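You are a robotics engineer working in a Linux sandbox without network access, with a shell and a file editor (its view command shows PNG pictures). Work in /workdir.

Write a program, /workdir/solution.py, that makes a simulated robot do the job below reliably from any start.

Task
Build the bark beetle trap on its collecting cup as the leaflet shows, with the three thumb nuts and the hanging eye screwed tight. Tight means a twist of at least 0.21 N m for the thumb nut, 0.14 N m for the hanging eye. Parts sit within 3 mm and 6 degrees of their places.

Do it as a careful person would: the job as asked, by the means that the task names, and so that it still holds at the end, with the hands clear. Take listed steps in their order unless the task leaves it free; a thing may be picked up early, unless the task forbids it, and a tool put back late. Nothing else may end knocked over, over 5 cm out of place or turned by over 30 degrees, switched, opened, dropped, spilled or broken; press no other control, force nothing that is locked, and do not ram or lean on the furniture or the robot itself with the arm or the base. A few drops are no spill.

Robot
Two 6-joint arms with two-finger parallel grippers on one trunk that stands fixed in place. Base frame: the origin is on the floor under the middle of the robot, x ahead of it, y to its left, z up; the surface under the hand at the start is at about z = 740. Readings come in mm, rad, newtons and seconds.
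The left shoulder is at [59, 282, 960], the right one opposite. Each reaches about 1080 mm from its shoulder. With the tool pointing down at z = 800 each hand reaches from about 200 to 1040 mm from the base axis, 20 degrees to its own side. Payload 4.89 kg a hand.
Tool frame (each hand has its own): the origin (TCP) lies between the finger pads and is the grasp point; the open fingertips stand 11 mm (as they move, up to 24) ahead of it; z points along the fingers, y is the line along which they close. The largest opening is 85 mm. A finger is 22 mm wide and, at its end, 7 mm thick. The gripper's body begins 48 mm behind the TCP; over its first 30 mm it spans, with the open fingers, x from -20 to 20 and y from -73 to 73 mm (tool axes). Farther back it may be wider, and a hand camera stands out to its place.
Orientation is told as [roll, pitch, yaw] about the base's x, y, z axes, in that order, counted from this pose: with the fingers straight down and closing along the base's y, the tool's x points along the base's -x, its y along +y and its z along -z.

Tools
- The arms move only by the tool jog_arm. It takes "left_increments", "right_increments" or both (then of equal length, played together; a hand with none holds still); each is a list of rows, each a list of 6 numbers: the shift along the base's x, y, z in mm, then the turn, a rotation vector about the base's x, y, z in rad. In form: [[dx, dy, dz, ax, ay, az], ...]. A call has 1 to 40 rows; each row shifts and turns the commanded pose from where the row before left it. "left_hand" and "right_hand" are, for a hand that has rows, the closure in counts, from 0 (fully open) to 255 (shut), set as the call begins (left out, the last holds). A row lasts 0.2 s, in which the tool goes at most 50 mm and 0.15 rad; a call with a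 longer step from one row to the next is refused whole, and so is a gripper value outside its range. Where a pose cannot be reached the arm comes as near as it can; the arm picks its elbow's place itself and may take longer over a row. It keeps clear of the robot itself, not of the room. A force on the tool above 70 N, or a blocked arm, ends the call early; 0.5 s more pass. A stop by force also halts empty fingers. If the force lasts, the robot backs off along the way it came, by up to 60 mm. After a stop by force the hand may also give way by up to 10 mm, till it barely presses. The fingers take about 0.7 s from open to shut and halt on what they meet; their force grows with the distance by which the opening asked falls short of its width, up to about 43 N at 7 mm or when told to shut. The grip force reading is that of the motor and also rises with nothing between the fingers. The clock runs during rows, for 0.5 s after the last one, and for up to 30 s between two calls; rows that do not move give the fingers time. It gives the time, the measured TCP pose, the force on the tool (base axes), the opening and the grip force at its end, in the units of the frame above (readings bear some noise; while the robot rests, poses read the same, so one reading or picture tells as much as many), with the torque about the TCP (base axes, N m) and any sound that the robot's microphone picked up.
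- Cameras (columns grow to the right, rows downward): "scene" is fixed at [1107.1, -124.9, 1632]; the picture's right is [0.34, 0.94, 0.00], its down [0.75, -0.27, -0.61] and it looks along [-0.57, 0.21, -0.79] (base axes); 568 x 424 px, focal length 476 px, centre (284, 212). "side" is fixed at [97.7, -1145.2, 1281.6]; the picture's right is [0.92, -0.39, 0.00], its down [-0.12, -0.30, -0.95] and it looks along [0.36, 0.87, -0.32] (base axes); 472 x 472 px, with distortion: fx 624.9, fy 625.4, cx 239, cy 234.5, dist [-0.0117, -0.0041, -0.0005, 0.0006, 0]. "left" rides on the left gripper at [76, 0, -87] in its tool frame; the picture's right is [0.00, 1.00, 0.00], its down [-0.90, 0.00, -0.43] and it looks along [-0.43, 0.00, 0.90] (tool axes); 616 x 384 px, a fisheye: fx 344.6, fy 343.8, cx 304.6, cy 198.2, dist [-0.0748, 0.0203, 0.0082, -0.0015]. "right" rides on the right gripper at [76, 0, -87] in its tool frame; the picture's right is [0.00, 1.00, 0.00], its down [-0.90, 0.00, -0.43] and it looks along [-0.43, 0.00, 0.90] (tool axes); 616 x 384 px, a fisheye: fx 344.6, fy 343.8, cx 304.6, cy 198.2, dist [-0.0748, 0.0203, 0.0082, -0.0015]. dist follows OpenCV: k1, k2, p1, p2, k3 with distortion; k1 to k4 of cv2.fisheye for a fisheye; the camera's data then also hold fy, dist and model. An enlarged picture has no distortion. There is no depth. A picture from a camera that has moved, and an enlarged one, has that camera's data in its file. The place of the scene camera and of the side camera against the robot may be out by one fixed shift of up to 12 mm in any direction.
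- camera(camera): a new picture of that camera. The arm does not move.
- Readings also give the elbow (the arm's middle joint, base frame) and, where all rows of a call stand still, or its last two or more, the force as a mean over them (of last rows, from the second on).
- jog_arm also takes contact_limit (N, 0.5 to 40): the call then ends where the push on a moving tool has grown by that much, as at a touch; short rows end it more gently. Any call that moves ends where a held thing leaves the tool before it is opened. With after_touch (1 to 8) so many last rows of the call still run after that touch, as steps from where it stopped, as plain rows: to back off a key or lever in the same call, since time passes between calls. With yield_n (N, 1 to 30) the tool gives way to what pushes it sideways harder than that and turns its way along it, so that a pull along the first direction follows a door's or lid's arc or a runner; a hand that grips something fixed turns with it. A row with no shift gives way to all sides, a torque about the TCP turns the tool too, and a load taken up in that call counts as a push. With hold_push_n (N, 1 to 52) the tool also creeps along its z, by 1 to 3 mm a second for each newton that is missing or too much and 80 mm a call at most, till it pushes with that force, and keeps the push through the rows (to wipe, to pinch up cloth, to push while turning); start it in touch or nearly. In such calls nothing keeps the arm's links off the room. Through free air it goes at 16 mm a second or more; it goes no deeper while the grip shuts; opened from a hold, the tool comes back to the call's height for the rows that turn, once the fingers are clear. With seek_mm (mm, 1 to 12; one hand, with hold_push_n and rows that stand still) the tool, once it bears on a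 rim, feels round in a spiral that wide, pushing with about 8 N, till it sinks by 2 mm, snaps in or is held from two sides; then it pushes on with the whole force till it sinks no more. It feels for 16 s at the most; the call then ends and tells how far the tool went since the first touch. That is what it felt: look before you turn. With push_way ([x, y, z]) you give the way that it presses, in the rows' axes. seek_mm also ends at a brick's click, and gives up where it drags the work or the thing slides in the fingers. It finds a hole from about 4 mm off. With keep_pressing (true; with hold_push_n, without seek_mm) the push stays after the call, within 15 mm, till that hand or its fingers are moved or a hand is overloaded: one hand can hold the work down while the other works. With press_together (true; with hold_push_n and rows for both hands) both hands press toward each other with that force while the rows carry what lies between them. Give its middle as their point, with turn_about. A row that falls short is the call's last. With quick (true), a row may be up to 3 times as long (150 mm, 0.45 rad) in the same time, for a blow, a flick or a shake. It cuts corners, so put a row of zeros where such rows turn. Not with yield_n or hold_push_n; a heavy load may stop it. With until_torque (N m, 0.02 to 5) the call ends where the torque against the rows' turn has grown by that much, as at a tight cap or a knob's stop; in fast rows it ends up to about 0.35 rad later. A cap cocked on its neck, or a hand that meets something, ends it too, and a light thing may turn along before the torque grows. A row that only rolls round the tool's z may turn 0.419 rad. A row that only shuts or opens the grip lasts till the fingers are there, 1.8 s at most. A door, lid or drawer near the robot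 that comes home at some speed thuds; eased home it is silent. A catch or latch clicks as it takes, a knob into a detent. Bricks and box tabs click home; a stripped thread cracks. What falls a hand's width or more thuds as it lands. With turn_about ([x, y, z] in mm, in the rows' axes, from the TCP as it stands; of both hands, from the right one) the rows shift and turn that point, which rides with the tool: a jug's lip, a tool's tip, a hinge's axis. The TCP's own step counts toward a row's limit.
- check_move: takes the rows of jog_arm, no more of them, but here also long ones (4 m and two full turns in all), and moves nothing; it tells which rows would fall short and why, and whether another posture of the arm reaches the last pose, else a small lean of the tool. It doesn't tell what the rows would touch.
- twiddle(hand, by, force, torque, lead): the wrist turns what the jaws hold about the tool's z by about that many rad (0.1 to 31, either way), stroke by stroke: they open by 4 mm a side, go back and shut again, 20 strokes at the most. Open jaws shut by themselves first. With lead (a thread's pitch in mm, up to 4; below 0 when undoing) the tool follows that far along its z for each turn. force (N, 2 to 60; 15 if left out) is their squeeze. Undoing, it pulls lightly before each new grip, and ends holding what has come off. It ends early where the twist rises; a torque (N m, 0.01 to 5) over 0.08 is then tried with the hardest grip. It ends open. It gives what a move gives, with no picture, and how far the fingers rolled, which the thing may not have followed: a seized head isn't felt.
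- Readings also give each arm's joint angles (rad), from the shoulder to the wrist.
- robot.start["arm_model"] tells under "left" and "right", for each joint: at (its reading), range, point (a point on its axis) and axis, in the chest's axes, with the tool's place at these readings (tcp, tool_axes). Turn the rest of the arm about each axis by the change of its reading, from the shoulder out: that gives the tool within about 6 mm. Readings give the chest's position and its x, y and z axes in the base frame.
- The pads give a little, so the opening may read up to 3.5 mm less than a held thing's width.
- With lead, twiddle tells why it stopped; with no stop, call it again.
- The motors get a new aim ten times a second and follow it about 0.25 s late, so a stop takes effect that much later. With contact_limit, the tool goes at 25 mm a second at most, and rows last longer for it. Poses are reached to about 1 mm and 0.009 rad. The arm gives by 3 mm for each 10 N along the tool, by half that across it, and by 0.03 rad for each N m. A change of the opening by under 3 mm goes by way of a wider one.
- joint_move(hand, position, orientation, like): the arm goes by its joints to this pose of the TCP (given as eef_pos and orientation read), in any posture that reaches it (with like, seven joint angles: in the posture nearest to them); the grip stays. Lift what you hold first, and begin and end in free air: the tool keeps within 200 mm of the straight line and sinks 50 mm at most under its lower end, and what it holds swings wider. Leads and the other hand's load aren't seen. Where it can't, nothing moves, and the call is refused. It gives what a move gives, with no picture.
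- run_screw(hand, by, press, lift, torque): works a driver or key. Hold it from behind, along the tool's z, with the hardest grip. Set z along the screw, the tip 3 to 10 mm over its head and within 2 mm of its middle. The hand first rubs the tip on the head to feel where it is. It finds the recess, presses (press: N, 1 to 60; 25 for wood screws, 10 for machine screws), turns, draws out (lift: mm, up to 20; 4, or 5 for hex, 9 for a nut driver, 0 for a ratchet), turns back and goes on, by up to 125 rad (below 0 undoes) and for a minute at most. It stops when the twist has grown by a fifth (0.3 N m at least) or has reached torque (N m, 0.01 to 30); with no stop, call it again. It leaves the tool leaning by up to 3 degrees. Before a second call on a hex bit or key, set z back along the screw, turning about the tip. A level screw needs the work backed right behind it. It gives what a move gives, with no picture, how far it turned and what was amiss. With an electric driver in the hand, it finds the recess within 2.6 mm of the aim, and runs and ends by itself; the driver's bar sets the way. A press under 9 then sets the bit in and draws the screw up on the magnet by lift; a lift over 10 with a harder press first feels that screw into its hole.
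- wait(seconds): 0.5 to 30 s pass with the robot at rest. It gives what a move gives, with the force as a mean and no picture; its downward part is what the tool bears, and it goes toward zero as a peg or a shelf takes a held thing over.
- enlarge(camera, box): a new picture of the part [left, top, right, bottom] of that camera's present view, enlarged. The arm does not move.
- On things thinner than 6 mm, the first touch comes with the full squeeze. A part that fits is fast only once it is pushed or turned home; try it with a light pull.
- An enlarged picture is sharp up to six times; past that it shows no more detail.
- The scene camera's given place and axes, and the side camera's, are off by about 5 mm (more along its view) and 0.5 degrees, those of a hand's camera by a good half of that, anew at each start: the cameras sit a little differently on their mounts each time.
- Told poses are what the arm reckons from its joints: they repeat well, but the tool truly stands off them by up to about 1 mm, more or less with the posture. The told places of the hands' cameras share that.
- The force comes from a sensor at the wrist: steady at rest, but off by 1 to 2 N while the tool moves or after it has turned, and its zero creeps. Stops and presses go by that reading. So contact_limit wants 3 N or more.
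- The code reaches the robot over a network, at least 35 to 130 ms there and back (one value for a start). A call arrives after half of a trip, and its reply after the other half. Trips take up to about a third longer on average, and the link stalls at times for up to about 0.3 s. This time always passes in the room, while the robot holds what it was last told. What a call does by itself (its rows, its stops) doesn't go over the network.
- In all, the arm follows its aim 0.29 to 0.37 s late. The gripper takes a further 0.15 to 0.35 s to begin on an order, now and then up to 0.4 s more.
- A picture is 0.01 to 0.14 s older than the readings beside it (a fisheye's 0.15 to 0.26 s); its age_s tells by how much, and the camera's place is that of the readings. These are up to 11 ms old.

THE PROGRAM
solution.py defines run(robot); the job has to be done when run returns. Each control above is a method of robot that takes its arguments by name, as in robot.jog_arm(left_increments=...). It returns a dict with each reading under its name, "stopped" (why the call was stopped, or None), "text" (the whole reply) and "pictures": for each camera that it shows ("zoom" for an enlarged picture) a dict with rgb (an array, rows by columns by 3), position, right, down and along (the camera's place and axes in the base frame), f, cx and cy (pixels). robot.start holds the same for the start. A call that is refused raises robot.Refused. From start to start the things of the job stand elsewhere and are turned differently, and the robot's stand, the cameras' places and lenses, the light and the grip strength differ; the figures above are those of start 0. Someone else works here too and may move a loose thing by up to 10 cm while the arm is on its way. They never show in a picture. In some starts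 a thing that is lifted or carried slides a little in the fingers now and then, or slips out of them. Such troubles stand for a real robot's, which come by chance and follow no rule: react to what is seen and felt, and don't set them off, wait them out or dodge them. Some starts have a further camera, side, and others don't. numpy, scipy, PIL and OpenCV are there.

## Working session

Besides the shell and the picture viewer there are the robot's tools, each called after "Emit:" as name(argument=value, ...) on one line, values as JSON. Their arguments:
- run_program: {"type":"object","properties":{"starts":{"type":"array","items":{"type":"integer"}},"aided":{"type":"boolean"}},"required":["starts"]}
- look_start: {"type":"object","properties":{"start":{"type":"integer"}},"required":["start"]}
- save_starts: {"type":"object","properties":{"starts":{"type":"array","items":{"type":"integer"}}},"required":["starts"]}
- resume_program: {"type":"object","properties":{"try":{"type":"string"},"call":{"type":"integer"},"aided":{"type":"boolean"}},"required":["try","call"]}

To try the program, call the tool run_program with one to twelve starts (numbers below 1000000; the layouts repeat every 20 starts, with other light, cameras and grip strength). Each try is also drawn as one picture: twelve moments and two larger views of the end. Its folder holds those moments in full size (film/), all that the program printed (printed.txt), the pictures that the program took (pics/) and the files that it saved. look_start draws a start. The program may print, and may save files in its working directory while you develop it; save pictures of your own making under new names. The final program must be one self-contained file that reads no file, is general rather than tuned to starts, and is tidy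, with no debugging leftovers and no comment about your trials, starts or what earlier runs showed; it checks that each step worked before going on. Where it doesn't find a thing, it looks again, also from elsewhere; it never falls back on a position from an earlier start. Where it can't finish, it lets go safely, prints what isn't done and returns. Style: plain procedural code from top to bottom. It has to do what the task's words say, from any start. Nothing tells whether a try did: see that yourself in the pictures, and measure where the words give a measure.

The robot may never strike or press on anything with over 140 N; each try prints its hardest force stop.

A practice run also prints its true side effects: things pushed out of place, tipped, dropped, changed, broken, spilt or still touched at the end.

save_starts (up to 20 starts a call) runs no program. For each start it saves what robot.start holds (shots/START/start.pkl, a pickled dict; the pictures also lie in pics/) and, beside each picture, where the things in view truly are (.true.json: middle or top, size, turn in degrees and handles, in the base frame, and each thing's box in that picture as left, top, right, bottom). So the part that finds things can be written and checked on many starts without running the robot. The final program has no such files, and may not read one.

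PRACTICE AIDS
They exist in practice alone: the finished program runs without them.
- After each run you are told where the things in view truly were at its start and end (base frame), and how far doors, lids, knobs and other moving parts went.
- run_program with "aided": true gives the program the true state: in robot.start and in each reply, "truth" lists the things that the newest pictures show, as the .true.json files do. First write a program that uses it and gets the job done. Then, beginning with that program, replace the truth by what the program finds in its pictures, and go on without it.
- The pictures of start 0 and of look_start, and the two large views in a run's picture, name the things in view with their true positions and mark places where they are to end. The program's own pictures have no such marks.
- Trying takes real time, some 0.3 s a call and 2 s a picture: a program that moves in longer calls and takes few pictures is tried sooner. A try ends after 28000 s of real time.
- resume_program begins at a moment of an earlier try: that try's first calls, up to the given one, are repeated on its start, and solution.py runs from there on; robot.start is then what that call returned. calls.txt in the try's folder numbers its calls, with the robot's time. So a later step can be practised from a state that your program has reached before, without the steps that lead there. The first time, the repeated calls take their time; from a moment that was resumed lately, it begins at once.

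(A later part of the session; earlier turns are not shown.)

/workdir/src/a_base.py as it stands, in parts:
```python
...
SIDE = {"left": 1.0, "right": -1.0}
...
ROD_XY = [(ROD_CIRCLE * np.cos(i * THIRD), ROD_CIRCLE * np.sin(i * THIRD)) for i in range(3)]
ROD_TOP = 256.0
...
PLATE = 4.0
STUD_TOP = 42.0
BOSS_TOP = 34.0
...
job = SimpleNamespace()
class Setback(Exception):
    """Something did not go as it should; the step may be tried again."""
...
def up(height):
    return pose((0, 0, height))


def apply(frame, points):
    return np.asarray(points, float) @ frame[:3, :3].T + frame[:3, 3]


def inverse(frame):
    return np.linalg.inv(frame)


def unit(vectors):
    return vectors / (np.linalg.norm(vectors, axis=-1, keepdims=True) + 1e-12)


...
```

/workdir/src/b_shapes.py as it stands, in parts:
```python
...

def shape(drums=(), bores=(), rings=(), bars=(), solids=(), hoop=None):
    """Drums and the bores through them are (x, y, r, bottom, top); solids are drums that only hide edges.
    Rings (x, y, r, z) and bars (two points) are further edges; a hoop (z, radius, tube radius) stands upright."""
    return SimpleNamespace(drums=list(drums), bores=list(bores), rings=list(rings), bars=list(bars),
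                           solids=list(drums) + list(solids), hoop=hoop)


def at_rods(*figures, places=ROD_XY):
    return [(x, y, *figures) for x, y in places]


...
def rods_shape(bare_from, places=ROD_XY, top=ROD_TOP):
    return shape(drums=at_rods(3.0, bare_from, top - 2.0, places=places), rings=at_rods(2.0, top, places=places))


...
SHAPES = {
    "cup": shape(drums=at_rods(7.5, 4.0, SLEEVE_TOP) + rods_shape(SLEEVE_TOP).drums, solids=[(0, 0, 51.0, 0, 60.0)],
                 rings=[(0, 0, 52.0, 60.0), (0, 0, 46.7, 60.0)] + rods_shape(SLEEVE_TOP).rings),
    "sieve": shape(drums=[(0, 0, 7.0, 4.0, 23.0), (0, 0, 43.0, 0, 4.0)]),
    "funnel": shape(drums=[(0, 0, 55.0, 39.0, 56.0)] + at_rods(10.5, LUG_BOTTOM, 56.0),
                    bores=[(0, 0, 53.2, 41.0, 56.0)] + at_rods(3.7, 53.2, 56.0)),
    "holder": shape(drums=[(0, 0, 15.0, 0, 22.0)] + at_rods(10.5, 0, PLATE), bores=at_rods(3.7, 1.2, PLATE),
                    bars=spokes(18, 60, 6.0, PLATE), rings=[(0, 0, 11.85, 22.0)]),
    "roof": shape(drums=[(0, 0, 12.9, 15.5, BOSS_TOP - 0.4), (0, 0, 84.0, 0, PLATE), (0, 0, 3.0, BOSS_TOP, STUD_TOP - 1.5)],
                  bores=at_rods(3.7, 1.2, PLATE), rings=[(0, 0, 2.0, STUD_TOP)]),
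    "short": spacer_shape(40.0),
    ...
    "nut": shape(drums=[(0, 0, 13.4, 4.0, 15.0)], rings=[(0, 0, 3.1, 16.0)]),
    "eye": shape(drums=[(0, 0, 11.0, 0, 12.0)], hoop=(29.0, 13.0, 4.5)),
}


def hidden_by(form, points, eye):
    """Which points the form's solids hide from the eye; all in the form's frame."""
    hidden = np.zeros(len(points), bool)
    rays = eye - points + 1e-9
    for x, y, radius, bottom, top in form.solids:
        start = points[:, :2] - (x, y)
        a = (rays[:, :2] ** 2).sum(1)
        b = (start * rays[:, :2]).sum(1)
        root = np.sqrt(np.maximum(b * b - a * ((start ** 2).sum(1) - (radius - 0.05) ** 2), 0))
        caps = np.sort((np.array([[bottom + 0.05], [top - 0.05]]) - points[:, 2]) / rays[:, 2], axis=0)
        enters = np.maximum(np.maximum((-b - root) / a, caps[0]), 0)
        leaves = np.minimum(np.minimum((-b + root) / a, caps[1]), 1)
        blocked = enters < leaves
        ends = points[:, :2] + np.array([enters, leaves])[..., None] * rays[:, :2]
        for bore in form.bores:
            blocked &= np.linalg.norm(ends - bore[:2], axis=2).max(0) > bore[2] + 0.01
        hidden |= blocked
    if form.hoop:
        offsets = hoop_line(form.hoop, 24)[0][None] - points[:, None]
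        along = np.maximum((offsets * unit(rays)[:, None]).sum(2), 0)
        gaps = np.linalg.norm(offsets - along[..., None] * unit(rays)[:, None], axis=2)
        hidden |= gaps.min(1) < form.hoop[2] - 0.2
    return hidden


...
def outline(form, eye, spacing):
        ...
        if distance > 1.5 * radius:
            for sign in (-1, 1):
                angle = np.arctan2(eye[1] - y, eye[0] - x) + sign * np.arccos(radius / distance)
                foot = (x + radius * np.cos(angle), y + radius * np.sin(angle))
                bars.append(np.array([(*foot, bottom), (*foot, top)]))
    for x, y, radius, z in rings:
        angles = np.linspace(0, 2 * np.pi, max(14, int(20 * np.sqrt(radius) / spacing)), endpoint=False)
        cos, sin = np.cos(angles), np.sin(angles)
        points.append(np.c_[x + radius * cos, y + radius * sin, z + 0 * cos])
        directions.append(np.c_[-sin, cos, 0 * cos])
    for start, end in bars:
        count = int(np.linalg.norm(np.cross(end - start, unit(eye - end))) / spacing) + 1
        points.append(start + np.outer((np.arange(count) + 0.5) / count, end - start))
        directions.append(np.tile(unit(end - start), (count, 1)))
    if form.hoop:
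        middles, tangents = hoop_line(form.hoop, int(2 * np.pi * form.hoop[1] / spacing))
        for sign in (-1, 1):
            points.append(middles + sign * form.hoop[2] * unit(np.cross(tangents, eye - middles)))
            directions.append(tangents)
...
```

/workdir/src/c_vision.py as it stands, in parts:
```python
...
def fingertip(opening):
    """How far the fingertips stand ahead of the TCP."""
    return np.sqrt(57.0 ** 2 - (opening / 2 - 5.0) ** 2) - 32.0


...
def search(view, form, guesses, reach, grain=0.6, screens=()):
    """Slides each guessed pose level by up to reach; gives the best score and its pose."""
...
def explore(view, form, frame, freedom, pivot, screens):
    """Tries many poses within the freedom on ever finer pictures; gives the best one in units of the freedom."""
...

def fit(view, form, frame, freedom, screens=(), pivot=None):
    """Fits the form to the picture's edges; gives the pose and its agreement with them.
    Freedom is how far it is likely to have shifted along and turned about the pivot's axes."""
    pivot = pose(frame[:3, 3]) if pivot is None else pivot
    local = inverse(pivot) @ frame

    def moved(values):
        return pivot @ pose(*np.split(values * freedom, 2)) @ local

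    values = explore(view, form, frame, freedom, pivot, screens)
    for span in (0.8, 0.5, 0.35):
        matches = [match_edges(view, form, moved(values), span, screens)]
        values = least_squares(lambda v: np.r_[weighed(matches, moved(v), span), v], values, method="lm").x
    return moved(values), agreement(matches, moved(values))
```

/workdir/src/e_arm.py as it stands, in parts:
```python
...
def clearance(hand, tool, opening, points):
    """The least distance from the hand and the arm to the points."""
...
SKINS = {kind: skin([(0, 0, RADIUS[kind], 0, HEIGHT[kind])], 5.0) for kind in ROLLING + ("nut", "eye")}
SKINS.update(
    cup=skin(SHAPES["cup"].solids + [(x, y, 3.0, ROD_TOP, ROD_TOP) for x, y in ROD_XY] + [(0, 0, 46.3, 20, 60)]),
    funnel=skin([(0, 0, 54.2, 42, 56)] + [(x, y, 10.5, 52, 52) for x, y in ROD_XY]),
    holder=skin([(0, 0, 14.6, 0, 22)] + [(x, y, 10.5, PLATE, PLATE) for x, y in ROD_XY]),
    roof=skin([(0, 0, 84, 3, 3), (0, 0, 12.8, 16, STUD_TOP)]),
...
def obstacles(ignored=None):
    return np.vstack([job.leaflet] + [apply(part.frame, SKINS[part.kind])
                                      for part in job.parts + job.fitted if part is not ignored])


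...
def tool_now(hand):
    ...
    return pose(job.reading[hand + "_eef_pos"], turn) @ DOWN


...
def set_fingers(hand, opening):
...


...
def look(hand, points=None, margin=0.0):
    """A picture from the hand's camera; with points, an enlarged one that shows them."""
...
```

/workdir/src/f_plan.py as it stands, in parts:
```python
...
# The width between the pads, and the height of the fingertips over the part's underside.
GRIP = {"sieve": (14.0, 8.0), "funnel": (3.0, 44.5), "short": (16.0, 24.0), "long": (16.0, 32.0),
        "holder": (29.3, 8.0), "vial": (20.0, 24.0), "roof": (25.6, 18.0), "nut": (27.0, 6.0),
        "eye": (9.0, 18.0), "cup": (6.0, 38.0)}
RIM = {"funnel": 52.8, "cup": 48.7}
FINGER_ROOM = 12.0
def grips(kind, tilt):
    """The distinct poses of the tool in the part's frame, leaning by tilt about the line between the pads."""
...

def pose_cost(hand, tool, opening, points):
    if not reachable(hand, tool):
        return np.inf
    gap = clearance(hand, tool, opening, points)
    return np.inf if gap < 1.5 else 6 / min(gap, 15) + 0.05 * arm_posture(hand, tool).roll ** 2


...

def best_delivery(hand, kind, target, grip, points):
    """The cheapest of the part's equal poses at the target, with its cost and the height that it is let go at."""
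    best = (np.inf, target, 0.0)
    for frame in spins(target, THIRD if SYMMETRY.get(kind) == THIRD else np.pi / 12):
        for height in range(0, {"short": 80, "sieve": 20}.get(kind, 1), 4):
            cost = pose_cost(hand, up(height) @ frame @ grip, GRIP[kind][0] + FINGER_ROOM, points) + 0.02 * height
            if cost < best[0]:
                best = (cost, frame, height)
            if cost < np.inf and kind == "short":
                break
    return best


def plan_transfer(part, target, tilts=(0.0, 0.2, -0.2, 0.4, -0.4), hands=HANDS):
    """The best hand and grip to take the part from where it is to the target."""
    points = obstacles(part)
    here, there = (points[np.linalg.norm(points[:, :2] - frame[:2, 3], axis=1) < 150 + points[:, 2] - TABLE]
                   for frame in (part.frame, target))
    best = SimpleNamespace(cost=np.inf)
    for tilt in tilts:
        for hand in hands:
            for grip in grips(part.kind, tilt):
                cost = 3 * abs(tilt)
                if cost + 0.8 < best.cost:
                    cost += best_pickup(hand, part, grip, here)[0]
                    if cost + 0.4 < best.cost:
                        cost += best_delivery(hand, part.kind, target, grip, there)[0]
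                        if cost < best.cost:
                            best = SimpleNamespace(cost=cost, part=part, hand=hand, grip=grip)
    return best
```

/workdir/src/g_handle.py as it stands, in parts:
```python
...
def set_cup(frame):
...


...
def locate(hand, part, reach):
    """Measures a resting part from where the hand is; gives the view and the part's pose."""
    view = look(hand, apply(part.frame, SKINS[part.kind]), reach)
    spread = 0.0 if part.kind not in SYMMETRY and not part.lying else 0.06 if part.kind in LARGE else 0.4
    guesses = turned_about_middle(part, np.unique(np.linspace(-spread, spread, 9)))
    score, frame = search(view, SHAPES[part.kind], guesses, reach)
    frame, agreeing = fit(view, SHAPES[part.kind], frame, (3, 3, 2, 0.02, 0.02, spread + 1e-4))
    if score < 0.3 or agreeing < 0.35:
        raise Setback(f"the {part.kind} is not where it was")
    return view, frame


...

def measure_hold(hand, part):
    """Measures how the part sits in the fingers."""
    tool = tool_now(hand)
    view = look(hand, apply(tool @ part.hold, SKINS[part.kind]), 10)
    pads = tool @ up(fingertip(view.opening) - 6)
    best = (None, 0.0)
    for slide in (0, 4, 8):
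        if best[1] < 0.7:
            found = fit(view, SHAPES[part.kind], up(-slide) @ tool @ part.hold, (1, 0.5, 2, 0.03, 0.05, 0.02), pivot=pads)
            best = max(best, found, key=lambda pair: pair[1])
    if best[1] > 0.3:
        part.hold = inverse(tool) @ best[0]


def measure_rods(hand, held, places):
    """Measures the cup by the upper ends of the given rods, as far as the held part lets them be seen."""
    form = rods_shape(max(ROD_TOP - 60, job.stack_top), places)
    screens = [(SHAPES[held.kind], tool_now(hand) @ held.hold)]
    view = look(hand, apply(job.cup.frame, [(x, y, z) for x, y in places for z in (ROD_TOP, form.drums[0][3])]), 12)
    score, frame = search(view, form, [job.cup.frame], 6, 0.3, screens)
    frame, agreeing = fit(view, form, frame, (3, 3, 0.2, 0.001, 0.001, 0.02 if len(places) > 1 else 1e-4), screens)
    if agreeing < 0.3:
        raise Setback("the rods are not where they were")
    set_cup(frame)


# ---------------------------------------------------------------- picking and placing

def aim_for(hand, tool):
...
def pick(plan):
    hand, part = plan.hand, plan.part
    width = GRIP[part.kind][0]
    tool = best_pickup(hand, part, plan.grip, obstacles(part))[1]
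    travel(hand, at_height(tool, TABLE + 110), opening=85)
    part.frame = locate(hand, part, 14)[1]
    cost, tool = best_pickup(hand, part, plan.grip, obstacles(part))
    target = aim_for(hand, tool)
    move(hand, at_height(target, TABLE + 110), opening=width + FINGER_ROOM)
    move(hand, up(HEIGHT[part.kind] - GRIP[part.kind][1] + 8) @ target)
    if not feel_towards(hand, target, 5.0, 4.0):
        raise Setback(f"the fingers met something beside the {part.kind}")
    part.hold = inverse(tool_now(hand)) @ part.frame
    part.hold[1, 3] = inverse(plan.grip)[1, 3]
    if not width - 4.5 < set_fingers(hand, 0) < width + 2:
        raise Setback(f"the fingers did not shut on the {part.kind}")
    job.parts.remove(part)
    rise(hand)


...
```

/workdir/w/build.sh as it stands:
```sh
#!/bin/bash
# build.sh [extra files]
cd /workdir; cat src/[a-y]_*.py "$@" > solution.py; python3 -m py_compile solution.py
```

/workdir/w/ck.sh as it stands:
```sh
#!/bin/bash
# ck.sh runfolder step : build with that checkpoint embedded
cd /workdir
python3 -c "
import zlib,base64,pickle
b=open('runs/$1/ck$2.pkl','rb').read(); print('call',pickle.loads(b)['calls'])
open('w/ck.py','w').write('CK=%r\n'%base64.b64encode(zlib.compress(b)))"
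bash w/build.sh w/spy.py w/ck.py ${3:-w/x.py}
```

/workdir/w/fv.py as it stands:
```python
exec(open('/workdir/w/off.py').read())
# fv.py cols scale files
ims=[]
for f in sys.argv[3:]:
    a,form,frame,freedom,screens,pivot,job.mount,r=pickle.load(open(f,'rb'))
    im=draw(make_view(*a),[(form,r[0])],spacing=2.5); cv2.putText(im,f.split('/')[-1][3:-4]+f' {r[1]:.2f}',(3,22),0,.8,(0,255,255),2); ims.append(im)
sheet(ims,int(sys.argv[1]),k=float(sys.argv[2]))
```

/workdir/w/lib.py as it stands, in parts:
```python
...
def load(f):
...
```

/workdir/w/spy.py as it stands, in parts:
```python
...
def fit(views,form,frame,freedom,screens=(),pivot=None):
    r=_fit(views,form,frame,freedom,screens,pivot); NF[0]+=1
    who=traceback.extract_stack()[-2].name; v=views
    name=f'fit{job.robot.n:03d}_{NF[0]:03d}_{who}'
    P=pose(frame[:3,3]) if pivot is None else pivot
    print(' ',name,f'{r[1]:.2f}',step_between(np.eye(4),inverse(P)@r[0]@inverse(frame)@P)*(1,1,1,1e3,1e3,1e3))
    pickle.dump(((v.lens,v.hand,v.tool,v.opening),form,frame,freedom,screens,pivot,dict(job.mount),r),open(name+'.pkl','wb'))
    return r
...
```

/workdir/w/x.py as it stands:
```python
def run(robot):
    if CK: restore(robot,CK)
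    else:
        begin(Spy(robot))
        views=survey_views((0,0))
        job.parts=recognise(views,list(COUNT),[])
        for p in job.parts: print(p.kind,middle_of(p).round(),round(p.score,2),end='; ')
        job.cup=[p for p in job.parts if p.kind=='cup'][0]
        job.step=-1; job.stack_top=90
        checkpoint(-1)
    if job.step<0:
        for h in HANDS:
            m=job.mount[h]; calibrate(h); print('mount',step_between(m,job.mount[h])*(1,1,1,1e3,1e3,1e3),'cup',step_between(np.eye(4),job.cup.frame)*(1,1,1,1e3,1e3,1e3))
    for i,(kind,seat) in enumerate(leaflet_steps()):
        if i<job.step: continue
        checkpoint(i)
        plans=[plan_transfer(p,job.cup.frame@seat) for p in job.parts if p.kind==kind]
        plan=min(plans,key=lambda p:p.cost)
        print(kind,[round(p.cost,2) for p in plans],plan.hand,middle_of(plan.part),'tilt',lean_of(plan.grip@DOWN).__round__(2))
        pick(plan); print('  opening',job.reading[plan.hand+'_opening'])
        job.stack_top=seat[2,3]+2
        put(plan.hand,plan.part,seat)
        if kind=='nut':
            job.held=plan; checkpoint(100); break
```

View /workdir/w/a.png

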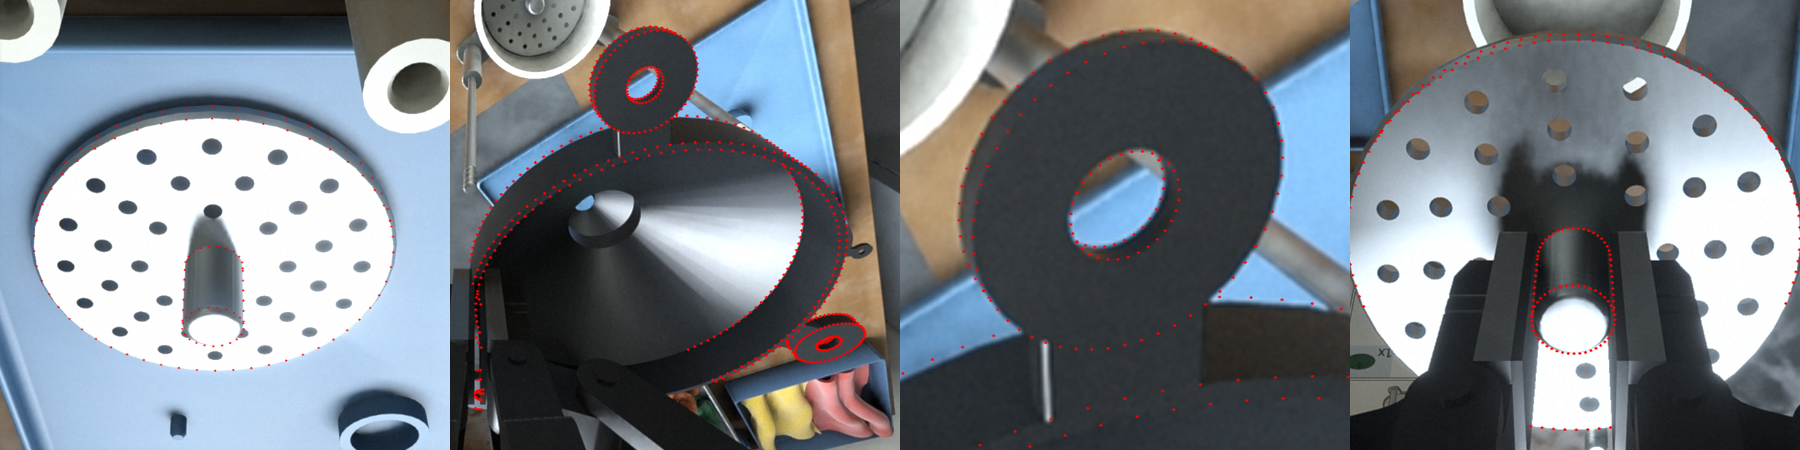

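```bash
cd /workdir && python3 - <<'E'
def sub(f,*pairs):
    s=open(f).read()
    for a,b in pairs:
        assert a in s,(f,a); s=s.replace(a,b)
    open(f,'w').write(s)
open('w/ed.py','w').write('''def sub(f,*pairs):
    s=open('/workdir/'+f).read()
    for a,b in pairs:
        assert a in s,(f,a); s=s.replace(a,b)
    open('/workdir/'+f,'w').write(s)
def redef(f,name,text):
    import re
    s=open('/workdir/'+f).read(); a=s.index('def '+name+'('); m=re.search(r'\\n\\n\\n(?=\\S|$)',s[a:]); b=a+m.end()
    open('/workdir/'+f,'w').write(s[:a]+(text.strip('\\n')+'\\n\\n\\n' if text.strip() else '')+s[b:])
''')
exec(open('w/ed.py').read())
sub('src/b_shapes.py',
('solids=(), hoop=None):','solids=(), hoop=None, lobes=0.0):'),
('hoop=hoop)','hoop=hoop, lobes=lobes)'),
('stands upright."""','stands upright.\n    Lobes is the depth of twelve waves in the rings, as a share of their radius."""'),
('''        points.append(np.c_[x + radius * cos, y + radius * sin, z + 0 * cos])
        directions.append(np.c_[-sin, cos, 0 * cos])
''','''        radii, slope = radius * (1 + form.lobes * np.cos(12 * angles)), -12 * form.lobes * np.sin(12 * angles)
        points.append(np.c_[x + radii * cos, y + radii * sin, z + 0 * cos])
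        directions.append(unit(np.c_[slope * cos - sin, slope * sin + cos, 0 * cos]))
'''),
('''hoop=(29.0, 13.0, 4.5)),
}
''','''hoop=(29.0, 13.0, 4.5)),
}
CLOSE_SHAPES = dict(SHAPES, nut=shape(rings=[(0, 0, 3.2, 16.0), (0, 0, 12.6, 16.0), (0, 0, 13.45, 15.0), (0, 0, 13.45, 4.0)],
                                      solids=[(0, 0, 12.8, 4.0, 15.0)], lobes=0.04))
'''),
('(0, 0, 43.0, 0, 4.0)','(0, 0, 42.9, -0.5, 4.0)'),
('(0, 0, 12.9, 15.5, BOSS_TOP - 0.4), (0, 0, 84.0, 0, PLATE)','(0, 0, 12.8, 15.5, BOSS_TOP - 0.3), (0, 0, 84.0, 1, PLATE)'),
('''bores=at_rods(3.7, 1.2, PLATE), rings=[(0, 0, 2.0''','''bores=at_rods(3.7, 1.0, 4.7), rings=[(0, 0, 2.0'''))
sub('src/a_base.py',('STUD_TOP = 42.0','STUD_TOP = 44.0'))
sub('src/e_arm.py',('[(0, 0, 54.2, 42, 56)] + [(x, y, 10.5, 52, 52) for x, y in ROD_XY]','[(0, 0, 55, 42, 56)] + at_rods(10.5, 56, 56)'),
('[(x, y, 3.0, ROD_TOP, ROD_TOP) for x, y in ROD_XY]','at_rods(3.0, ROD_TOP, ROD_TOP)'),('[(x, y, 10.5, PLATE, PLATE) for x, y in ROD_XY]','at_rods(10.5, PLATE, PLATE)'))
sub('src/f_plan.py',('"funnel": 52.8','"funnel": 53.6'),
('def pose_cost(hand, tool, opening, points):','def pose_cost(hand, tool, opening, points, spare=0.0):'),
('gap = clearance(hand, tool, opening, points)','gap = clearance(hand, tool, opening, points) - spare'),
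('def best_delivery(hand, kind, target, grip, points):','def best_delivery(hand, kind, target, grip, points, spare=0.0):'),
('{"short": 80, "sieve": 20}','{"short": 80, "sieve": 20, "funnel": 1 if spare else 80}'),
('FINGER_ROOM, points) + 0.02 * height','FINGER_ROOM, points, spare)\n            cost += 0.02 * height'),
('if cost < np.inf and kind == "short":','if cost < 2 + 0.02 * height:'),
('target, grip, there)[0]','target, grip, there, 7.0 * (part.kind == "funnel"))[0]'),
('cost = 3 * abs(tilt)','cost = 4 * abs(tilt) + 0.4 * (SIDE[hand] * (part.frame - job.cup.frame)[1, 3] < 0)'),
('0.2, -0.2, 0.4, -0.4)','0.15, -0.15, 0.3, -0.3, 0.45, -0.45)'))
redef('src/g_handle.py','measure_hold','''
def measure_hold(hand, part):
    """Measures how the part sits in the fingers."""
    tool = tool_now(hand)
    view = look(hand, apply(tool @ part.hold, SKINS[part.kind]), 10)
    freedom = (1, 0.5, 2, 0.02, 0.03, {"funnel": 0.08, "nut": 0.2, "holder": 0.05}.get(part.kind, 0.03))
    frame, agreeing = fit(view, CLOSE_SHAPES[part.kind], tool @ part.hold, freedom,
                          pivot=tool @ up(fingertip(view.opening) - 6))
    if agreeing > 0.3:
        part.hold = inverse(tool) @ frame
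''')
sub('src/g_handle.py',('fit(view, SHAPES[part.kind], frame, (3, 3, 2, 0.02, 0.02, spread + 1e-4))','fit(view, CLOSE_SHAPES[part.kind], frame, (1.5, 1.5, 2, 0.02, 0.02, spread / 3 or 0.2))'))
E
bash w/ck.sh 012_start0 1
```

```text
call 72
```

Emit:
resume_program(try="012_start0", call=72)

```text
start 0: the program crashed; ended at 152 s after 0 calls; force stops 0; side effects: none; picture: runs/014_start0/film.png
truly, at the start (base frame, mm): collecting cup middle [593.0, 102.0, 868.0], turned -85.0 degrees; trap funnel middle [469.0, 496.0, 772.0], turned -59.0 degrees; trap funnel middle [434.0, 286.0, 772.0], turned -1.0 degrees; trap funnel middle [642.0, 316.0, 772.0], turned -59.0 degrees; short spacer middle [373.0, -271.0, 760.0], turned -12.0 degrees; short spacer middle [533.0, -344.0, 760.0], turned -145.0 degrees; short spacer middle [700.0, -222.0, 760.0], turned 40.0 degrees; short spacer middle [718.0, 90.0, 760.0], turned -171.0 degrees; short spacer middle [385.0, -212.0, 760.0], turned -143.0 degrees; short spacer middle [697.0, -42.0, 760.0], turned 12.0 degrees; long spacer middle [650.0, -125.0, 769.0], turned 139.0 degrees; long spacer middle [471.0, 138.0, 765.0], turned -16.0 degrees; long spacer middle [651.0, -43.0, 769.0], turned 111.0 degrees; drain sieve middle [457.0, -243.0, 756.0], turned -90.0 degrees; lure holder middle [480.0, -93.0, 755.0], turned -90.0 degrees; lure vial middle [442.0, -347.0, 760.0], turned -11.0 degrees
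truly, at the end (base frame, mm): collecting cup middle [593.0, 102.0, 868.0], turned -85.0 degrees; trap funnel middle [469.0, 496.0, 772.0], turned -59.0 degrees; trap funnel middle [434.0, 286.0, 772.0], turned -1.0 degrees; trap funnel middle [642.0, 316.0, 772.0], turned -59.0 degrees; short spacer middle [373.0, -271.0, 760.0], turned -12.0 degrees; short spacer middle [533.0, -344.0, 760.0], turned -145.0 degrees; short spacer middle [700.0, -222.0, 760.0], turned 40.0 degrees; short spacer middle [718.0, 90.0, 760.0], turned -171.0 degrees; short spacer middle [385.0, -212.0, 760.0], turned -143.0 degrees; short spacer middle [697.0, -42.0, 760.0], turned 12.0 degrees; long spacer middle [650.0, -125.0, 769.0], turned 139.0 degrees; long spacer middle [471.0, 138.0, 765.0], turned -16.0 degrees; long spacer middle [651.0, -43.0, 769.0], turned 111.0 degrees; drain sieve middle [578.0, 102.0, 759.0], turned -42.0 degrees; lure holder middle [480.0, -93.0, 755.0], turned -90.0 degrees; lure vial middle [442.0, -347.0, 760.0], turned -11.0 degrees
checkpoint 1 call 72 t 151.9 cpu 1
Traceback (most recent call last):
  File "solution.py", line 1095, in run
    print(kind,[round(p.cost,2) for p in plans],plan.hand,middle_of(plan.part),'tilt',lean_of(plan.grip@DOWN).__round__(2))
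                                                ^^^^^^^^^
AttributeError: 'types.SimpleNamespace' object has no attribute 'hand'
```

```bash
cd /workdir && cat > w/t.py <<'E'
exec(open('/workdir/w/off.py').read())
vars(job).update(pickle.load(open('runs/012_start0/ck1.pkl','rb')))
T=job.cup.frame@up(38); P=obstacles()
for tilt in (0,.15,-.15,.3,-.3,.45,-.45):
    print(tilt,np.array([clearance('left',T@g,15,P) for g in grips('funnel',tilt)[::2]]).round())
E
python3 w/t.py; ls runs/00[356]_start0/pics | head -50 | tr '\n' ' '
```

```text
0 [0. 0. 0. 0. 0. 0. 3. 4. 2. 0. 0. 0. 0.]
0.15 [0. 0. 0. 0. 0. 0. 0. 0. 0. 0. 0. 0. 0.]
-0.15 [0. 2. 6. 7. 3. 0. 0. 0. 0. 0. 0. 0. 0.]
0.3 [0. 0. 0. 0. 0. 0. 0. 0. 0. 0. 0. 0. 0.]
-0.3 [5. 0. 0. 0. 0. 0. 0. 0. 0. 0. 0. 0. 0.]
0.45 [0. 0. 0. 0. 0. 0. 0. 0. 0. 0. 0. 0. 0.]
-0.45 [0. 0. 0. 0. 0. 0. 0. 0. 0. 0. 0. 0. 0.]
runs/003_start0/pics: 000_left.json 000_left.png 000_right.json 000_right.png 000_scene.json 000_scene.png 000_side.json 000_side.png 002_right.json 002_right.png 003_zoom.json 003_zoom.png 004_zoom.json 004_zoom.png 005_zoom.json 005_zoom.png 006_zoom.json 006_zoom.png 007_zoom.json 007_zoom.png 008_zoom.json 008_zoom.png 009_zoom.json 009_zoom.png 010_zoom.json 010_zoom.png 011_zoom.json 011_zoom.png 012_zoom.json 012_zoom.png 013_zoom.json 013_zoom.png 014_zoom.json 014_zoom.png  runs/005_start0/pics: 000_left.json 000_left.png 000_right.json 000_right.png 000_scene.json 000_scene.png 000_side.json 000_side.png 002_zoom.json 002_zoom.png 005_zoom.json 005_zoom.png 007_zoom.json 
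```

```bash
cd /workdir && python3 - <<'E'
exec(open('w/ed.py').read())
sub('src/f_plan.py',(', spare=0.0',''),(' - spare',''),('1 if spare else 80','80'),(', points, spare)',', points)'),(', 7.0 * (part.kind == "funnel")',''))
sub('w/x.py',(".__round__(2))",".__round__(2),'grip',plan.grip[:2,3],plan.grip[:2,0])"),("        if kind=='nut':","        g=inverse(plan.part.hold); print('  y-angle',np.degrees(np.arctan2(g[1,1],g[0,1]))%180)\n        if kind=='nut':"))
E
bash w/ck.sh 012_start0 1
```

```text
call 72
```

Emit:
resume_program(try="012_start0", call=72)

```text
start 0: the program crashed; ended at 176 s after 7 calls; force stops 0; side effects: trap funnel2 is still touched; picture: runs/015_start0/film.png
truly, at the start (base frame, mm): collecting cup middle [593.0, 102.0, 868.0], turned -85.0 degrees; trap funnel middle [469.0, 496.0, 772.0], turned -59.0 degrees; trap funnel middle [434.0, 286.0, 772.0], turned -1.0 degrees; trap funnel middle [642.0, 316.0, 772.0], turned -59.0 degrees; short spacer middle [373.0, -271.0, 760.0], turned -12.0 degrees; short spacer middle [533.0, -344.0, 760.0], turned -145.0 degrees; short spacer middle [700.0, -222.0, 760.0], turned 40.0 degrees; short spacer middle [718.0, 90.0, 760.0], turned -171.0 degrees; short spacer middle [385.0, -212.0, 760.0], turned -143.0 degrees; short spacer middle [697.0, -42.0, 760.0], turned 12.0 degrees; long spacer middle [650.0, -125.0, 769.0], turned 139.0 degrees; long spacer middle [471.0, 138.0, 765.0], turned -16.0 degrees; long spacer middle [651.0, -43.0, 769.0], turned 111.0 degrees; drain sieve middle [457.0, -243.0, 756.0], turned -90.0 degrees; lure holder middle [480.0, -93.0, 755.0], turned -90.0 degrees; lure vial middle [442.0, -347.0, 760.0], turned -11.0 degrees
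truly, at the end (base frame, mm): collecting cup middle [593.0, 102.0, 868.0], turned -85.0 degrees; trap funnel middle [469.0, 496.0, 772.0], turned -59.0 degrees; trap funnel middle [434.0, 286.0, 772.0], turned -1.0 degrees; trap funnel middle [640.0, 315.0, 772.0], turned -61.0 degrees; short spacer middle [373.0, -271.0, 760.0], turned -12.0 degrees; short spacer middle [533.0, -344.0, 760.0], turned -145.0 degrees; short spacer middle [700.0, -222.0, 760.0], turned 40.0 degrees; short spacer middle [718.0, 90.0, 760.0], turned -171.0 degrees; short spacer middle [385.0, -212.0, 760.0], turned -143.0 degrees; short spacer middle [697.0, -42.0, 760.0], turned 12.0 degrees; long spacer middle [650.0, -125.0, 769.0], turned 139.0 degrees; long spacer middle [471.0, 138.0, 765.0], turned -16.0 degrees; long spacer middle [651.0, -43.0, 769.0], turned 111.0 degrees; drain sieve middle [578.0, 102.0, 759.0], turned -42.0 degrees; lure holder middle [480.0, -93.0, 755.0], turned -90.0 degrees; lure vial middle [442.0, -347.0, 760.0], turned -11.0 degrees
checkpoint 1 call 72 t 151.9 cpu 1
funnel [np.float64(1.78), np.float64(1.83), np.float64(1.8)] left [629.04 309.55 772.  ] tilt 0.0 grip [23.5  48.18] [-0.9   0.44]
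  fit075_001_locate 0.82 [ 0.25 -0.15 -0.66 -0.84 -0.67  0.39]
Traceback (most recent call last):
  File "solution.py", line 1096, in run
    pick(plan); print('  opening',job.reading[plan.hand+'_opening'])
    ~~~~^^^^^^
  File "solution.py", line 987, in pick
    raise Setback(f"the fingers did not shut on the {part.kind}")
<run_path>.Setback: the fingers did not shut on the funnel
```

```bash
cd /workdir && cat > w/log.sh <<'E'
#!/bin/bash
# log.sh run n [from]
f=$(ls -d /workdir/runs/$1*)/log.txt
if [ -n "$3" ]; then awk -v a=$3 '$1>=a' $f | head -n $2; else tail -n $2 $f; fi | sed 's/[a-z]* joints allow[^]]*]//; s/_increments//; s/jog_arm //; s/0\.0,/0/g; s/, / /g' | cut -c1-${W:-300}
E
chmod +x w/log.sh; w/log.sh 015 3
```

```text
77 {'left': (2 [0 0 -17.72 -0 -0 -0.0])} -> 171.8 [625.1 362.6 831.7] [-0.004 0.002 0.087] [0 0.4 0.1] [-0.05 -0.01 0.0] 14.8 
78 {'left': (8 [0 0 -19.5 0 0 0.0]) 'contact_limit': 5.0} -> 174.2 [624.8 362.7 813.0] [-0.004 0.002 0.087] [0.2 0 -0.2] [-0.01 0.03 0.0] 14.8 
79 {'left': (1 [0 0 0 0 0 0.0]) 'left_hand': 255} -> 175.6 [624.9 362.8 813.0] [-0.004 0 0.087] [0.4 -0.2 -0.5] [0.03 -0.03 0.03] 5.2 
```

```bash
cd /workdir && python3 - <<'E'
exec(open('w/ed.py').read())
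sub('src/f_plan.py',('"funnel": (3.0,','"funnel": (4.0,'))
sub('src/g_handle.py',('width - 4.5 < set_fingers(hand, 0) < width + 2','max(1.0, width - 4.5) < set_fingers(hand, 0) < width + 3.5'))
E
bash w/ck.sh 012_start0 1
```

```text
call 72
```

Emit:
resume_program(try="012_start0", call=72)

```text
start 0: the program crashed; ended at 190 s after 15 calls; force stops 0; side effects: trap funnel2 is still touched; picture: runs/016_start0/film.png
truly, at the start (base frame, mm): collecting cup middle [593.0, 102.0, 868.0], turned -85.0 degrees; trap funnel middle [469.0, 496.0, 772.0], turned -59.0 degrees; trap funnel middle [434.0, 286.0, 772.0], turned -1.0 degrees; trap funnel middle [642.0, 316.0, 772.0], turned -59.0 degrees; short spacer middle [373.0, -271.0, 760.0], turned -12.0 degrees; short spacer middle [533.0, -344.0, 760.0], turned -145.0 degrees; short spacer middle [700.0, -222.0, 760.0], turned 40.0 degrees; short spacer middle [718.0, 90.0, 760.0], turned -171.0 degrees; short spacer middle [385.0, -212.0, 760.0], turned -143.0 degrees; short spacer middle [697.0, -42.0, 760.0], turned 12.0 degrees; long spacer middle [650.0, -125.0, 769.0], turned 139.0 degrees; long spacer middle [471.0, 138.0, 765.0], turned -16.0 degrees; long spacer middle [651.0, -43.0, 769.0], turned 111.0 degrees; drain sieve middle [457.0, -243.0, 756.0], turned -90.0 degrees; lure holder middle [480.0, -93.0, 755.0], turned -90.0 degrees; lure vial middle [442.0, -347.0, 760.0], turned -11.0 degrees
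truly, at the end (base frame, mm): collecting cup middle [593.0, 102.0, 868.0], turned -85.0 degrees; trap funnel middle [469.0, 496.0, 772.0], turned -59.0 degrees; trap funnel middle [434.0, 286.0, 772.0], turned -1.0 degrees; trap funnel middle [592.0, 100.0, 973.0], turned -87.0 degrees; short spacer middle [373.0, -271.0, 760.0], turned -12.0 degrees; short spacer middle [533.0, -344.0, 760.0], turned -145.0 degrees; short spacer middle [700.0, -222.0, 760.0], turned 40.0 degrees; short spacer middle [718.0, 90.0, 760.0], turned -171.0 degrees; short spacer middle [385.0, -212.0, 760.0], turned -143.0 degrees; short spacer middle [697.0, -42.0, 760.0], turned 12.0 degrees; long spacer middle [650.0, -125.0, 769.0], turned 139.0 degrees; long spacer middle [471.0, 138.0, 765.0], turned -16.0 degrees; long spacer middle [651.0, -43.0, 769.0], turned 111.0 degrees; drain sieve middle [578.0, 102.0, 759.0], turned -42.0 degrees; lure holder middle [480.0, -93.0, 755.0], turned -90.0 degrees; lure vial middle [442.0, -347.0, 760.0], turned -11.0 degrees
checkpoint 1 call 72 t 151.9 cpu 1
funnel [np.float64(1.78), np.float64(1.83), np.float64(1.8)] left [629.04 309.55 772.  ] tilt 0.0 grip [23.5  48.18] [-0.9   0.44]
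  fit075_001_locate 0.83 [ 0.21 -0.09 -0.69 -0.29 -0.47  0.36]
  opening 5.2
  fit083_002_measure_hold 0.77 [ 0.05  0.46  0.29  4.23 -0.36 25.07]
  fit084_003_measure_rods 0.36 [  2.17  -0.81   0.08  -0.2    0.39 -33.87]
  off [ 0.01  0.19  0.9  -5.01  3.97  4.05]
Traceback (most recent call last):
  File "solution.py", line 1098, in run
    put(plan.hand,plan.part,seat)
    ~~~^^^^^^^^^^^^^^^^^^^^^^^^^^
  File "solution.py", line 1014, in put
    raise Setback("missed")
<run_path>.Setback: missed
```

```bash
cd /workdir && python3 w/fv.py 2 0.8 runs/016_start0/fit08*.pkl
```

```text
(no output)
```

View /workdir/w/a.png

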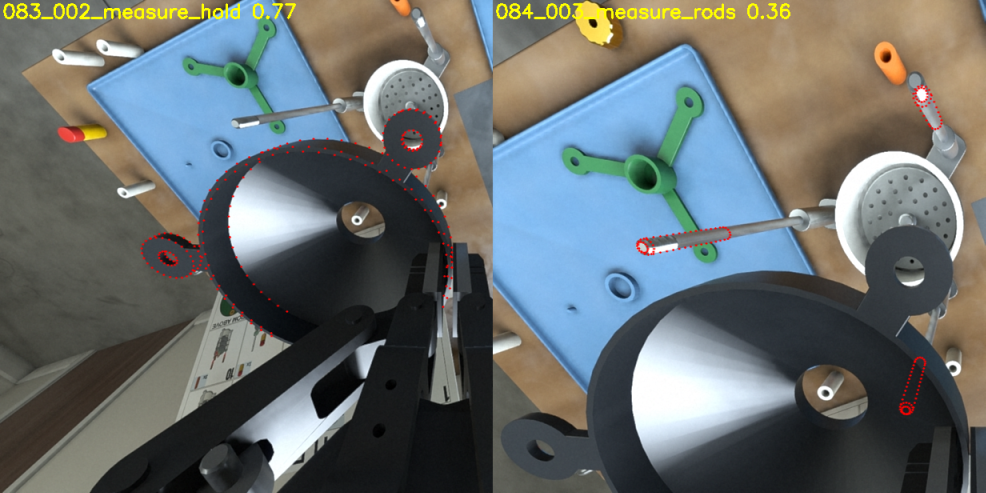

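```bash
cd /workdir && python3 - <<'E'
exec(open('w/ed.py').read())
sub('src/b_shapes.py',('''        ends = points[:, :2] + np.array([enters, leaves])[..., None] * rays[:, :2]
        for bore in form.bores:
            blocked &= np.linalg.norm(ends - bore[:2], axis=2).max(0) > bore[2] + 0.01
''','''        for bore in form.bores:
            if bottom <= bore[3] < top and np.hypot(bore[0] - x, bore[1] - y) + bore[2] < radius:
                ends = points[:, :2] + np.array([enters, leaves])[..., None] * rays[:, :2]
                blocked &= np.linalg.norm(ends - bore[:2], axis=2).max(0) > bore[2] + 0.01
'''),
('''at_rods(3.7, 53.2, 56.0)),''','''at_rods(3.7, 53.2, 56.0),
                    solids=[(0, 0, 52.0, 37.0, 40.0), (0, 0, 34.0, 24.0, 37.0), (0, 0, 15.5, 0, 24.0)]),'''),
('def hidden_by(','''def trap_shape():
    """The cup with all that has been fitted to it."""
    whole = shape()
    for kind, (dx, dy, dz) in [("cup", (0, 0, 0))] + [(part.kind, part.seat[:3, 3]) for part in job.fitted]:
        whole.bars += [bar + (dx, dy, dz) for bar in SHAPES[kind].bars]
        for name in ("drums", "bores", "rings", "solids"):
            getattr(whole, name).extend((x + dx, y + dy, radius, *(z + dz for z in levels))
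                                        for x, y, radius, *levels in getattr(SHAPES[kind], name))
    return whole


def hidden_by('''))
sub('src/c_vision.py',('screens=(), pivot=None):','screens=(), pivot=None, near=False):'),('values = explore(','values = np.zeros(6) if near else explore('))
sub('w/spy.py',('pivot=None):','pivot=None,near=False):'),('screens,pivot); NF','screens,pivot,near); NF'))
redef('src/g_handle.py','measure_rods','''
def measure_rods(hand, held, places):
    """Measures the trap, and finely the upper ends of the given rods, as far as the held part lets them be seen."""
    screens = [(SHAPES[held.kind], tool_now(hand) @ held.hold)]
    view = look(hand, apply(job.cup.frame, SKINS["cup"]), 5)
    frame, agreeing = fit(view, trap_shape(), job.cup.frame, (2, 2, 0.3, 0.002, 0.002, 0.02), screens)
    if agreeing < 0.3:
        raise Setback("the cup is not where it was")
    if len(places) == 1:
        view = look(hand, apply(frame, at_rods(ROD_TOP - 10, places=places)), 20)
    form = rods_shape(max(ROD_TOP - 60, job.stack_top), places)
    frame, agreeing = fit(view, form, frame, (0.5, 0.5, 0.1, 1e-4, 1e-4, 0.003), screens, near=True)
    set_cup(frame)
''')
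E
bash w/ck.sh 012_start0 1
```

```text
call 72
```

Emit:
resume_program(try="012_start0", call=72)

```text
start 0: the program ran to its end; ended at 817 s after 317 calls; force stops 0; side effects: trap nut2 is still touched; picture: runs/017_start0/film.png
truly, at the start (base frame, mm): collecting cup middle [593.0, 102.0, 868.0], turned -85.0 degrees; trap funnel middle [469.0, 496.0, 772.0], turned -59.0 degrees; trap funnel middle [434.0, 286.0, 772.0], turned -1.0 degrees; trap funnel middle [642.0, 316.0, 772.0], turned -59.0 degrees; short spacer middle [373.0, -271.0, 760.0], turned -12.0 degrees; short spacer middle [533.0, -344.0, 760.0], turned -145.0 degrees; short spacer middle [700.0, -222.0, 760.0], turned 40.0 degrees; short spacer middle [718.0, 90.0, 760.0], turned -171.0 degrees; short spacer middle [385.0, -212.0, 760.0], turned -143.0 degrees; short spacer middle [697.0, -42.0, 760.0], turned 12.0 degrees; long spacer middle [650.0, -125.0, 769.0], turned 139.0 degrees; long spacer middle [471.0, 138.0, 765.0], turned -16.0 degrees; long spacer middle [651.0, -43.0, 769.0], turned 111.0 degrees; drain sieve middle [457.0, -243.0, 756.0], turned -90.0 degrees; lure holder middle [480.0, -93.0, 755.0], turned -90.0 degrees; lure vial middle [442.0, -347.0, 760.0], turned -11.0 degrees
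truly, at the end (base frame, mm): collecting cup middle [593.0, 102.0, 868.0], turned -85.0 degrees; trap funnel middle [590.0, 102.0, 850.0], turned -85.0 degrees; trap funnel middle [570.0, 111.0, 893.0], turned 35.0 degrees; trap funnel middle [590.0, 102.0, 806.0], turned -85.0 degrees; short spacer middle [548.0, 38.0, 854.0], turned 5.0 degrees; short spacer middle [646.0, 107.0, 898.0], turned -113.0 degrees; short spacer middle [538.0, 159.0, 898.0], turned 62.0 degrees; short spacer middle [548.0, 37.0, 898.0], turned -154.0 degrees; short spacer middle [538.0, 159.0, 854.0], turned -130.0 degrees; short spacer middle [647.0, 107.0, 854.0], turned 19.0 degrees; long spacer middle [537.0, 159.0, 950.0], turned 178.0 degrees; long spacer middle [548.0, 38.0, 950.0], turned 5.0 degrees; long spacer middle [648.0, 106.0, 950.0], turned 100.0 degrees; drain sieve middle [578.0, 102.0, 759.0], turned -42.0 degrees; lure holder middle [595.0, 102.0, 932.0], turned -85.0 degrees; lure vial middle [577.0, 100.0, 945.0], turned 39.0 degrees
-1.2]
  fit312_060_put 0.90 [ 0.16 -0.49 -0.5  -2.99  0.26 -0.  ]
  y-angle 109.97538229608521
checkpoint 13 call 312 t 677.6 cpu 93
long [np.float64(1.53), np.float64(0.94)] right [ 648.01 -121.99  769.  ] tilt 0.0 grip [0. 0.] [-1.  0.]
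  fit315_061_locate 0.98 [ 0.01  0.2   0.19  2.22 -5.08 98.21]
  opening 15.6
  fit323_062_measure_hold 0.90 [-0.65 -0.19  1.45  5.83  3.69  0.12]
  fit324_063_measure_rods 0.53 [ 0.01 -0.08  0.   -0.1   0.24  0.09]
  fit325_064_measure_rods 0.85 [-0.16  0.23  0.01 -0.   -0.   -0.01]
  off [ 0.44  0.26  0.11  0.32 -0.52 -3.04]
  down True [-0.22 -0.1   2.31  0.32 -0.52 -3.04] [0.4, -0.1, -0.2]
  fit332_065_put 0.90 [-0.18 -0.14  0.26 -2.43  1.74  0.  ]
  y-angle 100.02260810111416
checkpoint 14 call 332 t 712.9 cpu 95
long [np.float64(1.54)] left [468.75 138.01 765.  ] tilt 0.15 grip [-3.72  0.  ] [-0.99  0.  ]
  fit337_066_locate 0.98 [ 0.28  0.02 -0.62  1.03 -0.09 -1.51]
  opening 15.9
  fit345_067_measure_hold 0.84 [-0.19  0.07  0.06  1.06 -0.47 -0.53]
  fit346_068_measure_rods 0.56 [-0.28  0.55  0.09  0.77 -0.32  1.06]
  fit347_069_measure_rods 0.87 [ 0.66 -0.06  0.02 -0.02  0.01  1.56]
  off [-0.19 -0.49  0.23 -0.71  0.28  2.45]
  down True [-0.17 -0.2   1.13 -0.71  0.28  2.45] [-0.1, 0.3, -0.1]
  fit354_070_put 0.92 [-0.25 -0.18  0.01 -5.18  2.57  0.  ]
  y-angle 70.08648327981037
checkpoint 15 call 354 t 754.2 cpu 98
roof [np.float64(0.81)] left [626.79 476.27 766.  ] tilt 0.0 grip [0. 0.] [-1.  0.]
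  fit357_071_locate 0.69 [ 0.3  -0.15 -1.39  0.19  6.84  1.39]
  opening 26.0
  fit365_072_measure_hold 0.52 [-1.02 -0.    0.34 -0.35  2.81 -3.2 ]
  fit366_073_measure_rods 0.47 [-0.89 -0.7  -0.04 -0.8   1.28 -4.23]
  fit366_074_measure_rods 0.00 [ 0. -0.  0. -0. -0.  0.]
  off [-0.15 -0.43  0.06  1.32 -3.68  0.5 ]
  down True [ 0.02 -0.04  2.06 -0.67 -3.84  2.48] [0.4, -0.4, -0.1]
  fit373_075_put 0.64 [-0.59  0.32 -1.7  -1.92  4.32  5.19]
  y-angle 89.79427653196298
checkpoint 16 call 373 t 789.1 cpu 100
nut [np.float64(1.13), np.float64(1.13), np.float64(1.13)] right [606.25 -76.97 752.  ] tilt 0.0 grip [0. 0.] [-1.  0.]
  fit377_076_locate 0.97 [  0.2   -0.25  -0.64   3.03  -8.03 216.33]
  opening 27.6
  fit385_077_measure_hold 0.90 [ 0.05 -0.26  0.59 -1.28  4.24  1.54]
  fit386_078_measure_rods 0.41 [-0.02 -0.42  0.15  0.05 -0.8   8.68]
  fit387_079_measure_rods 0.86 [ 0.56  0.13  0.02 -0.    0.    0.21]
  off [ 0.09 -0.24  0.11 -1.66 -3.46 -5.03]
  y-angle 99.86653722151482
checkpoint 100 call 389 t 817.2 cpu 102
```

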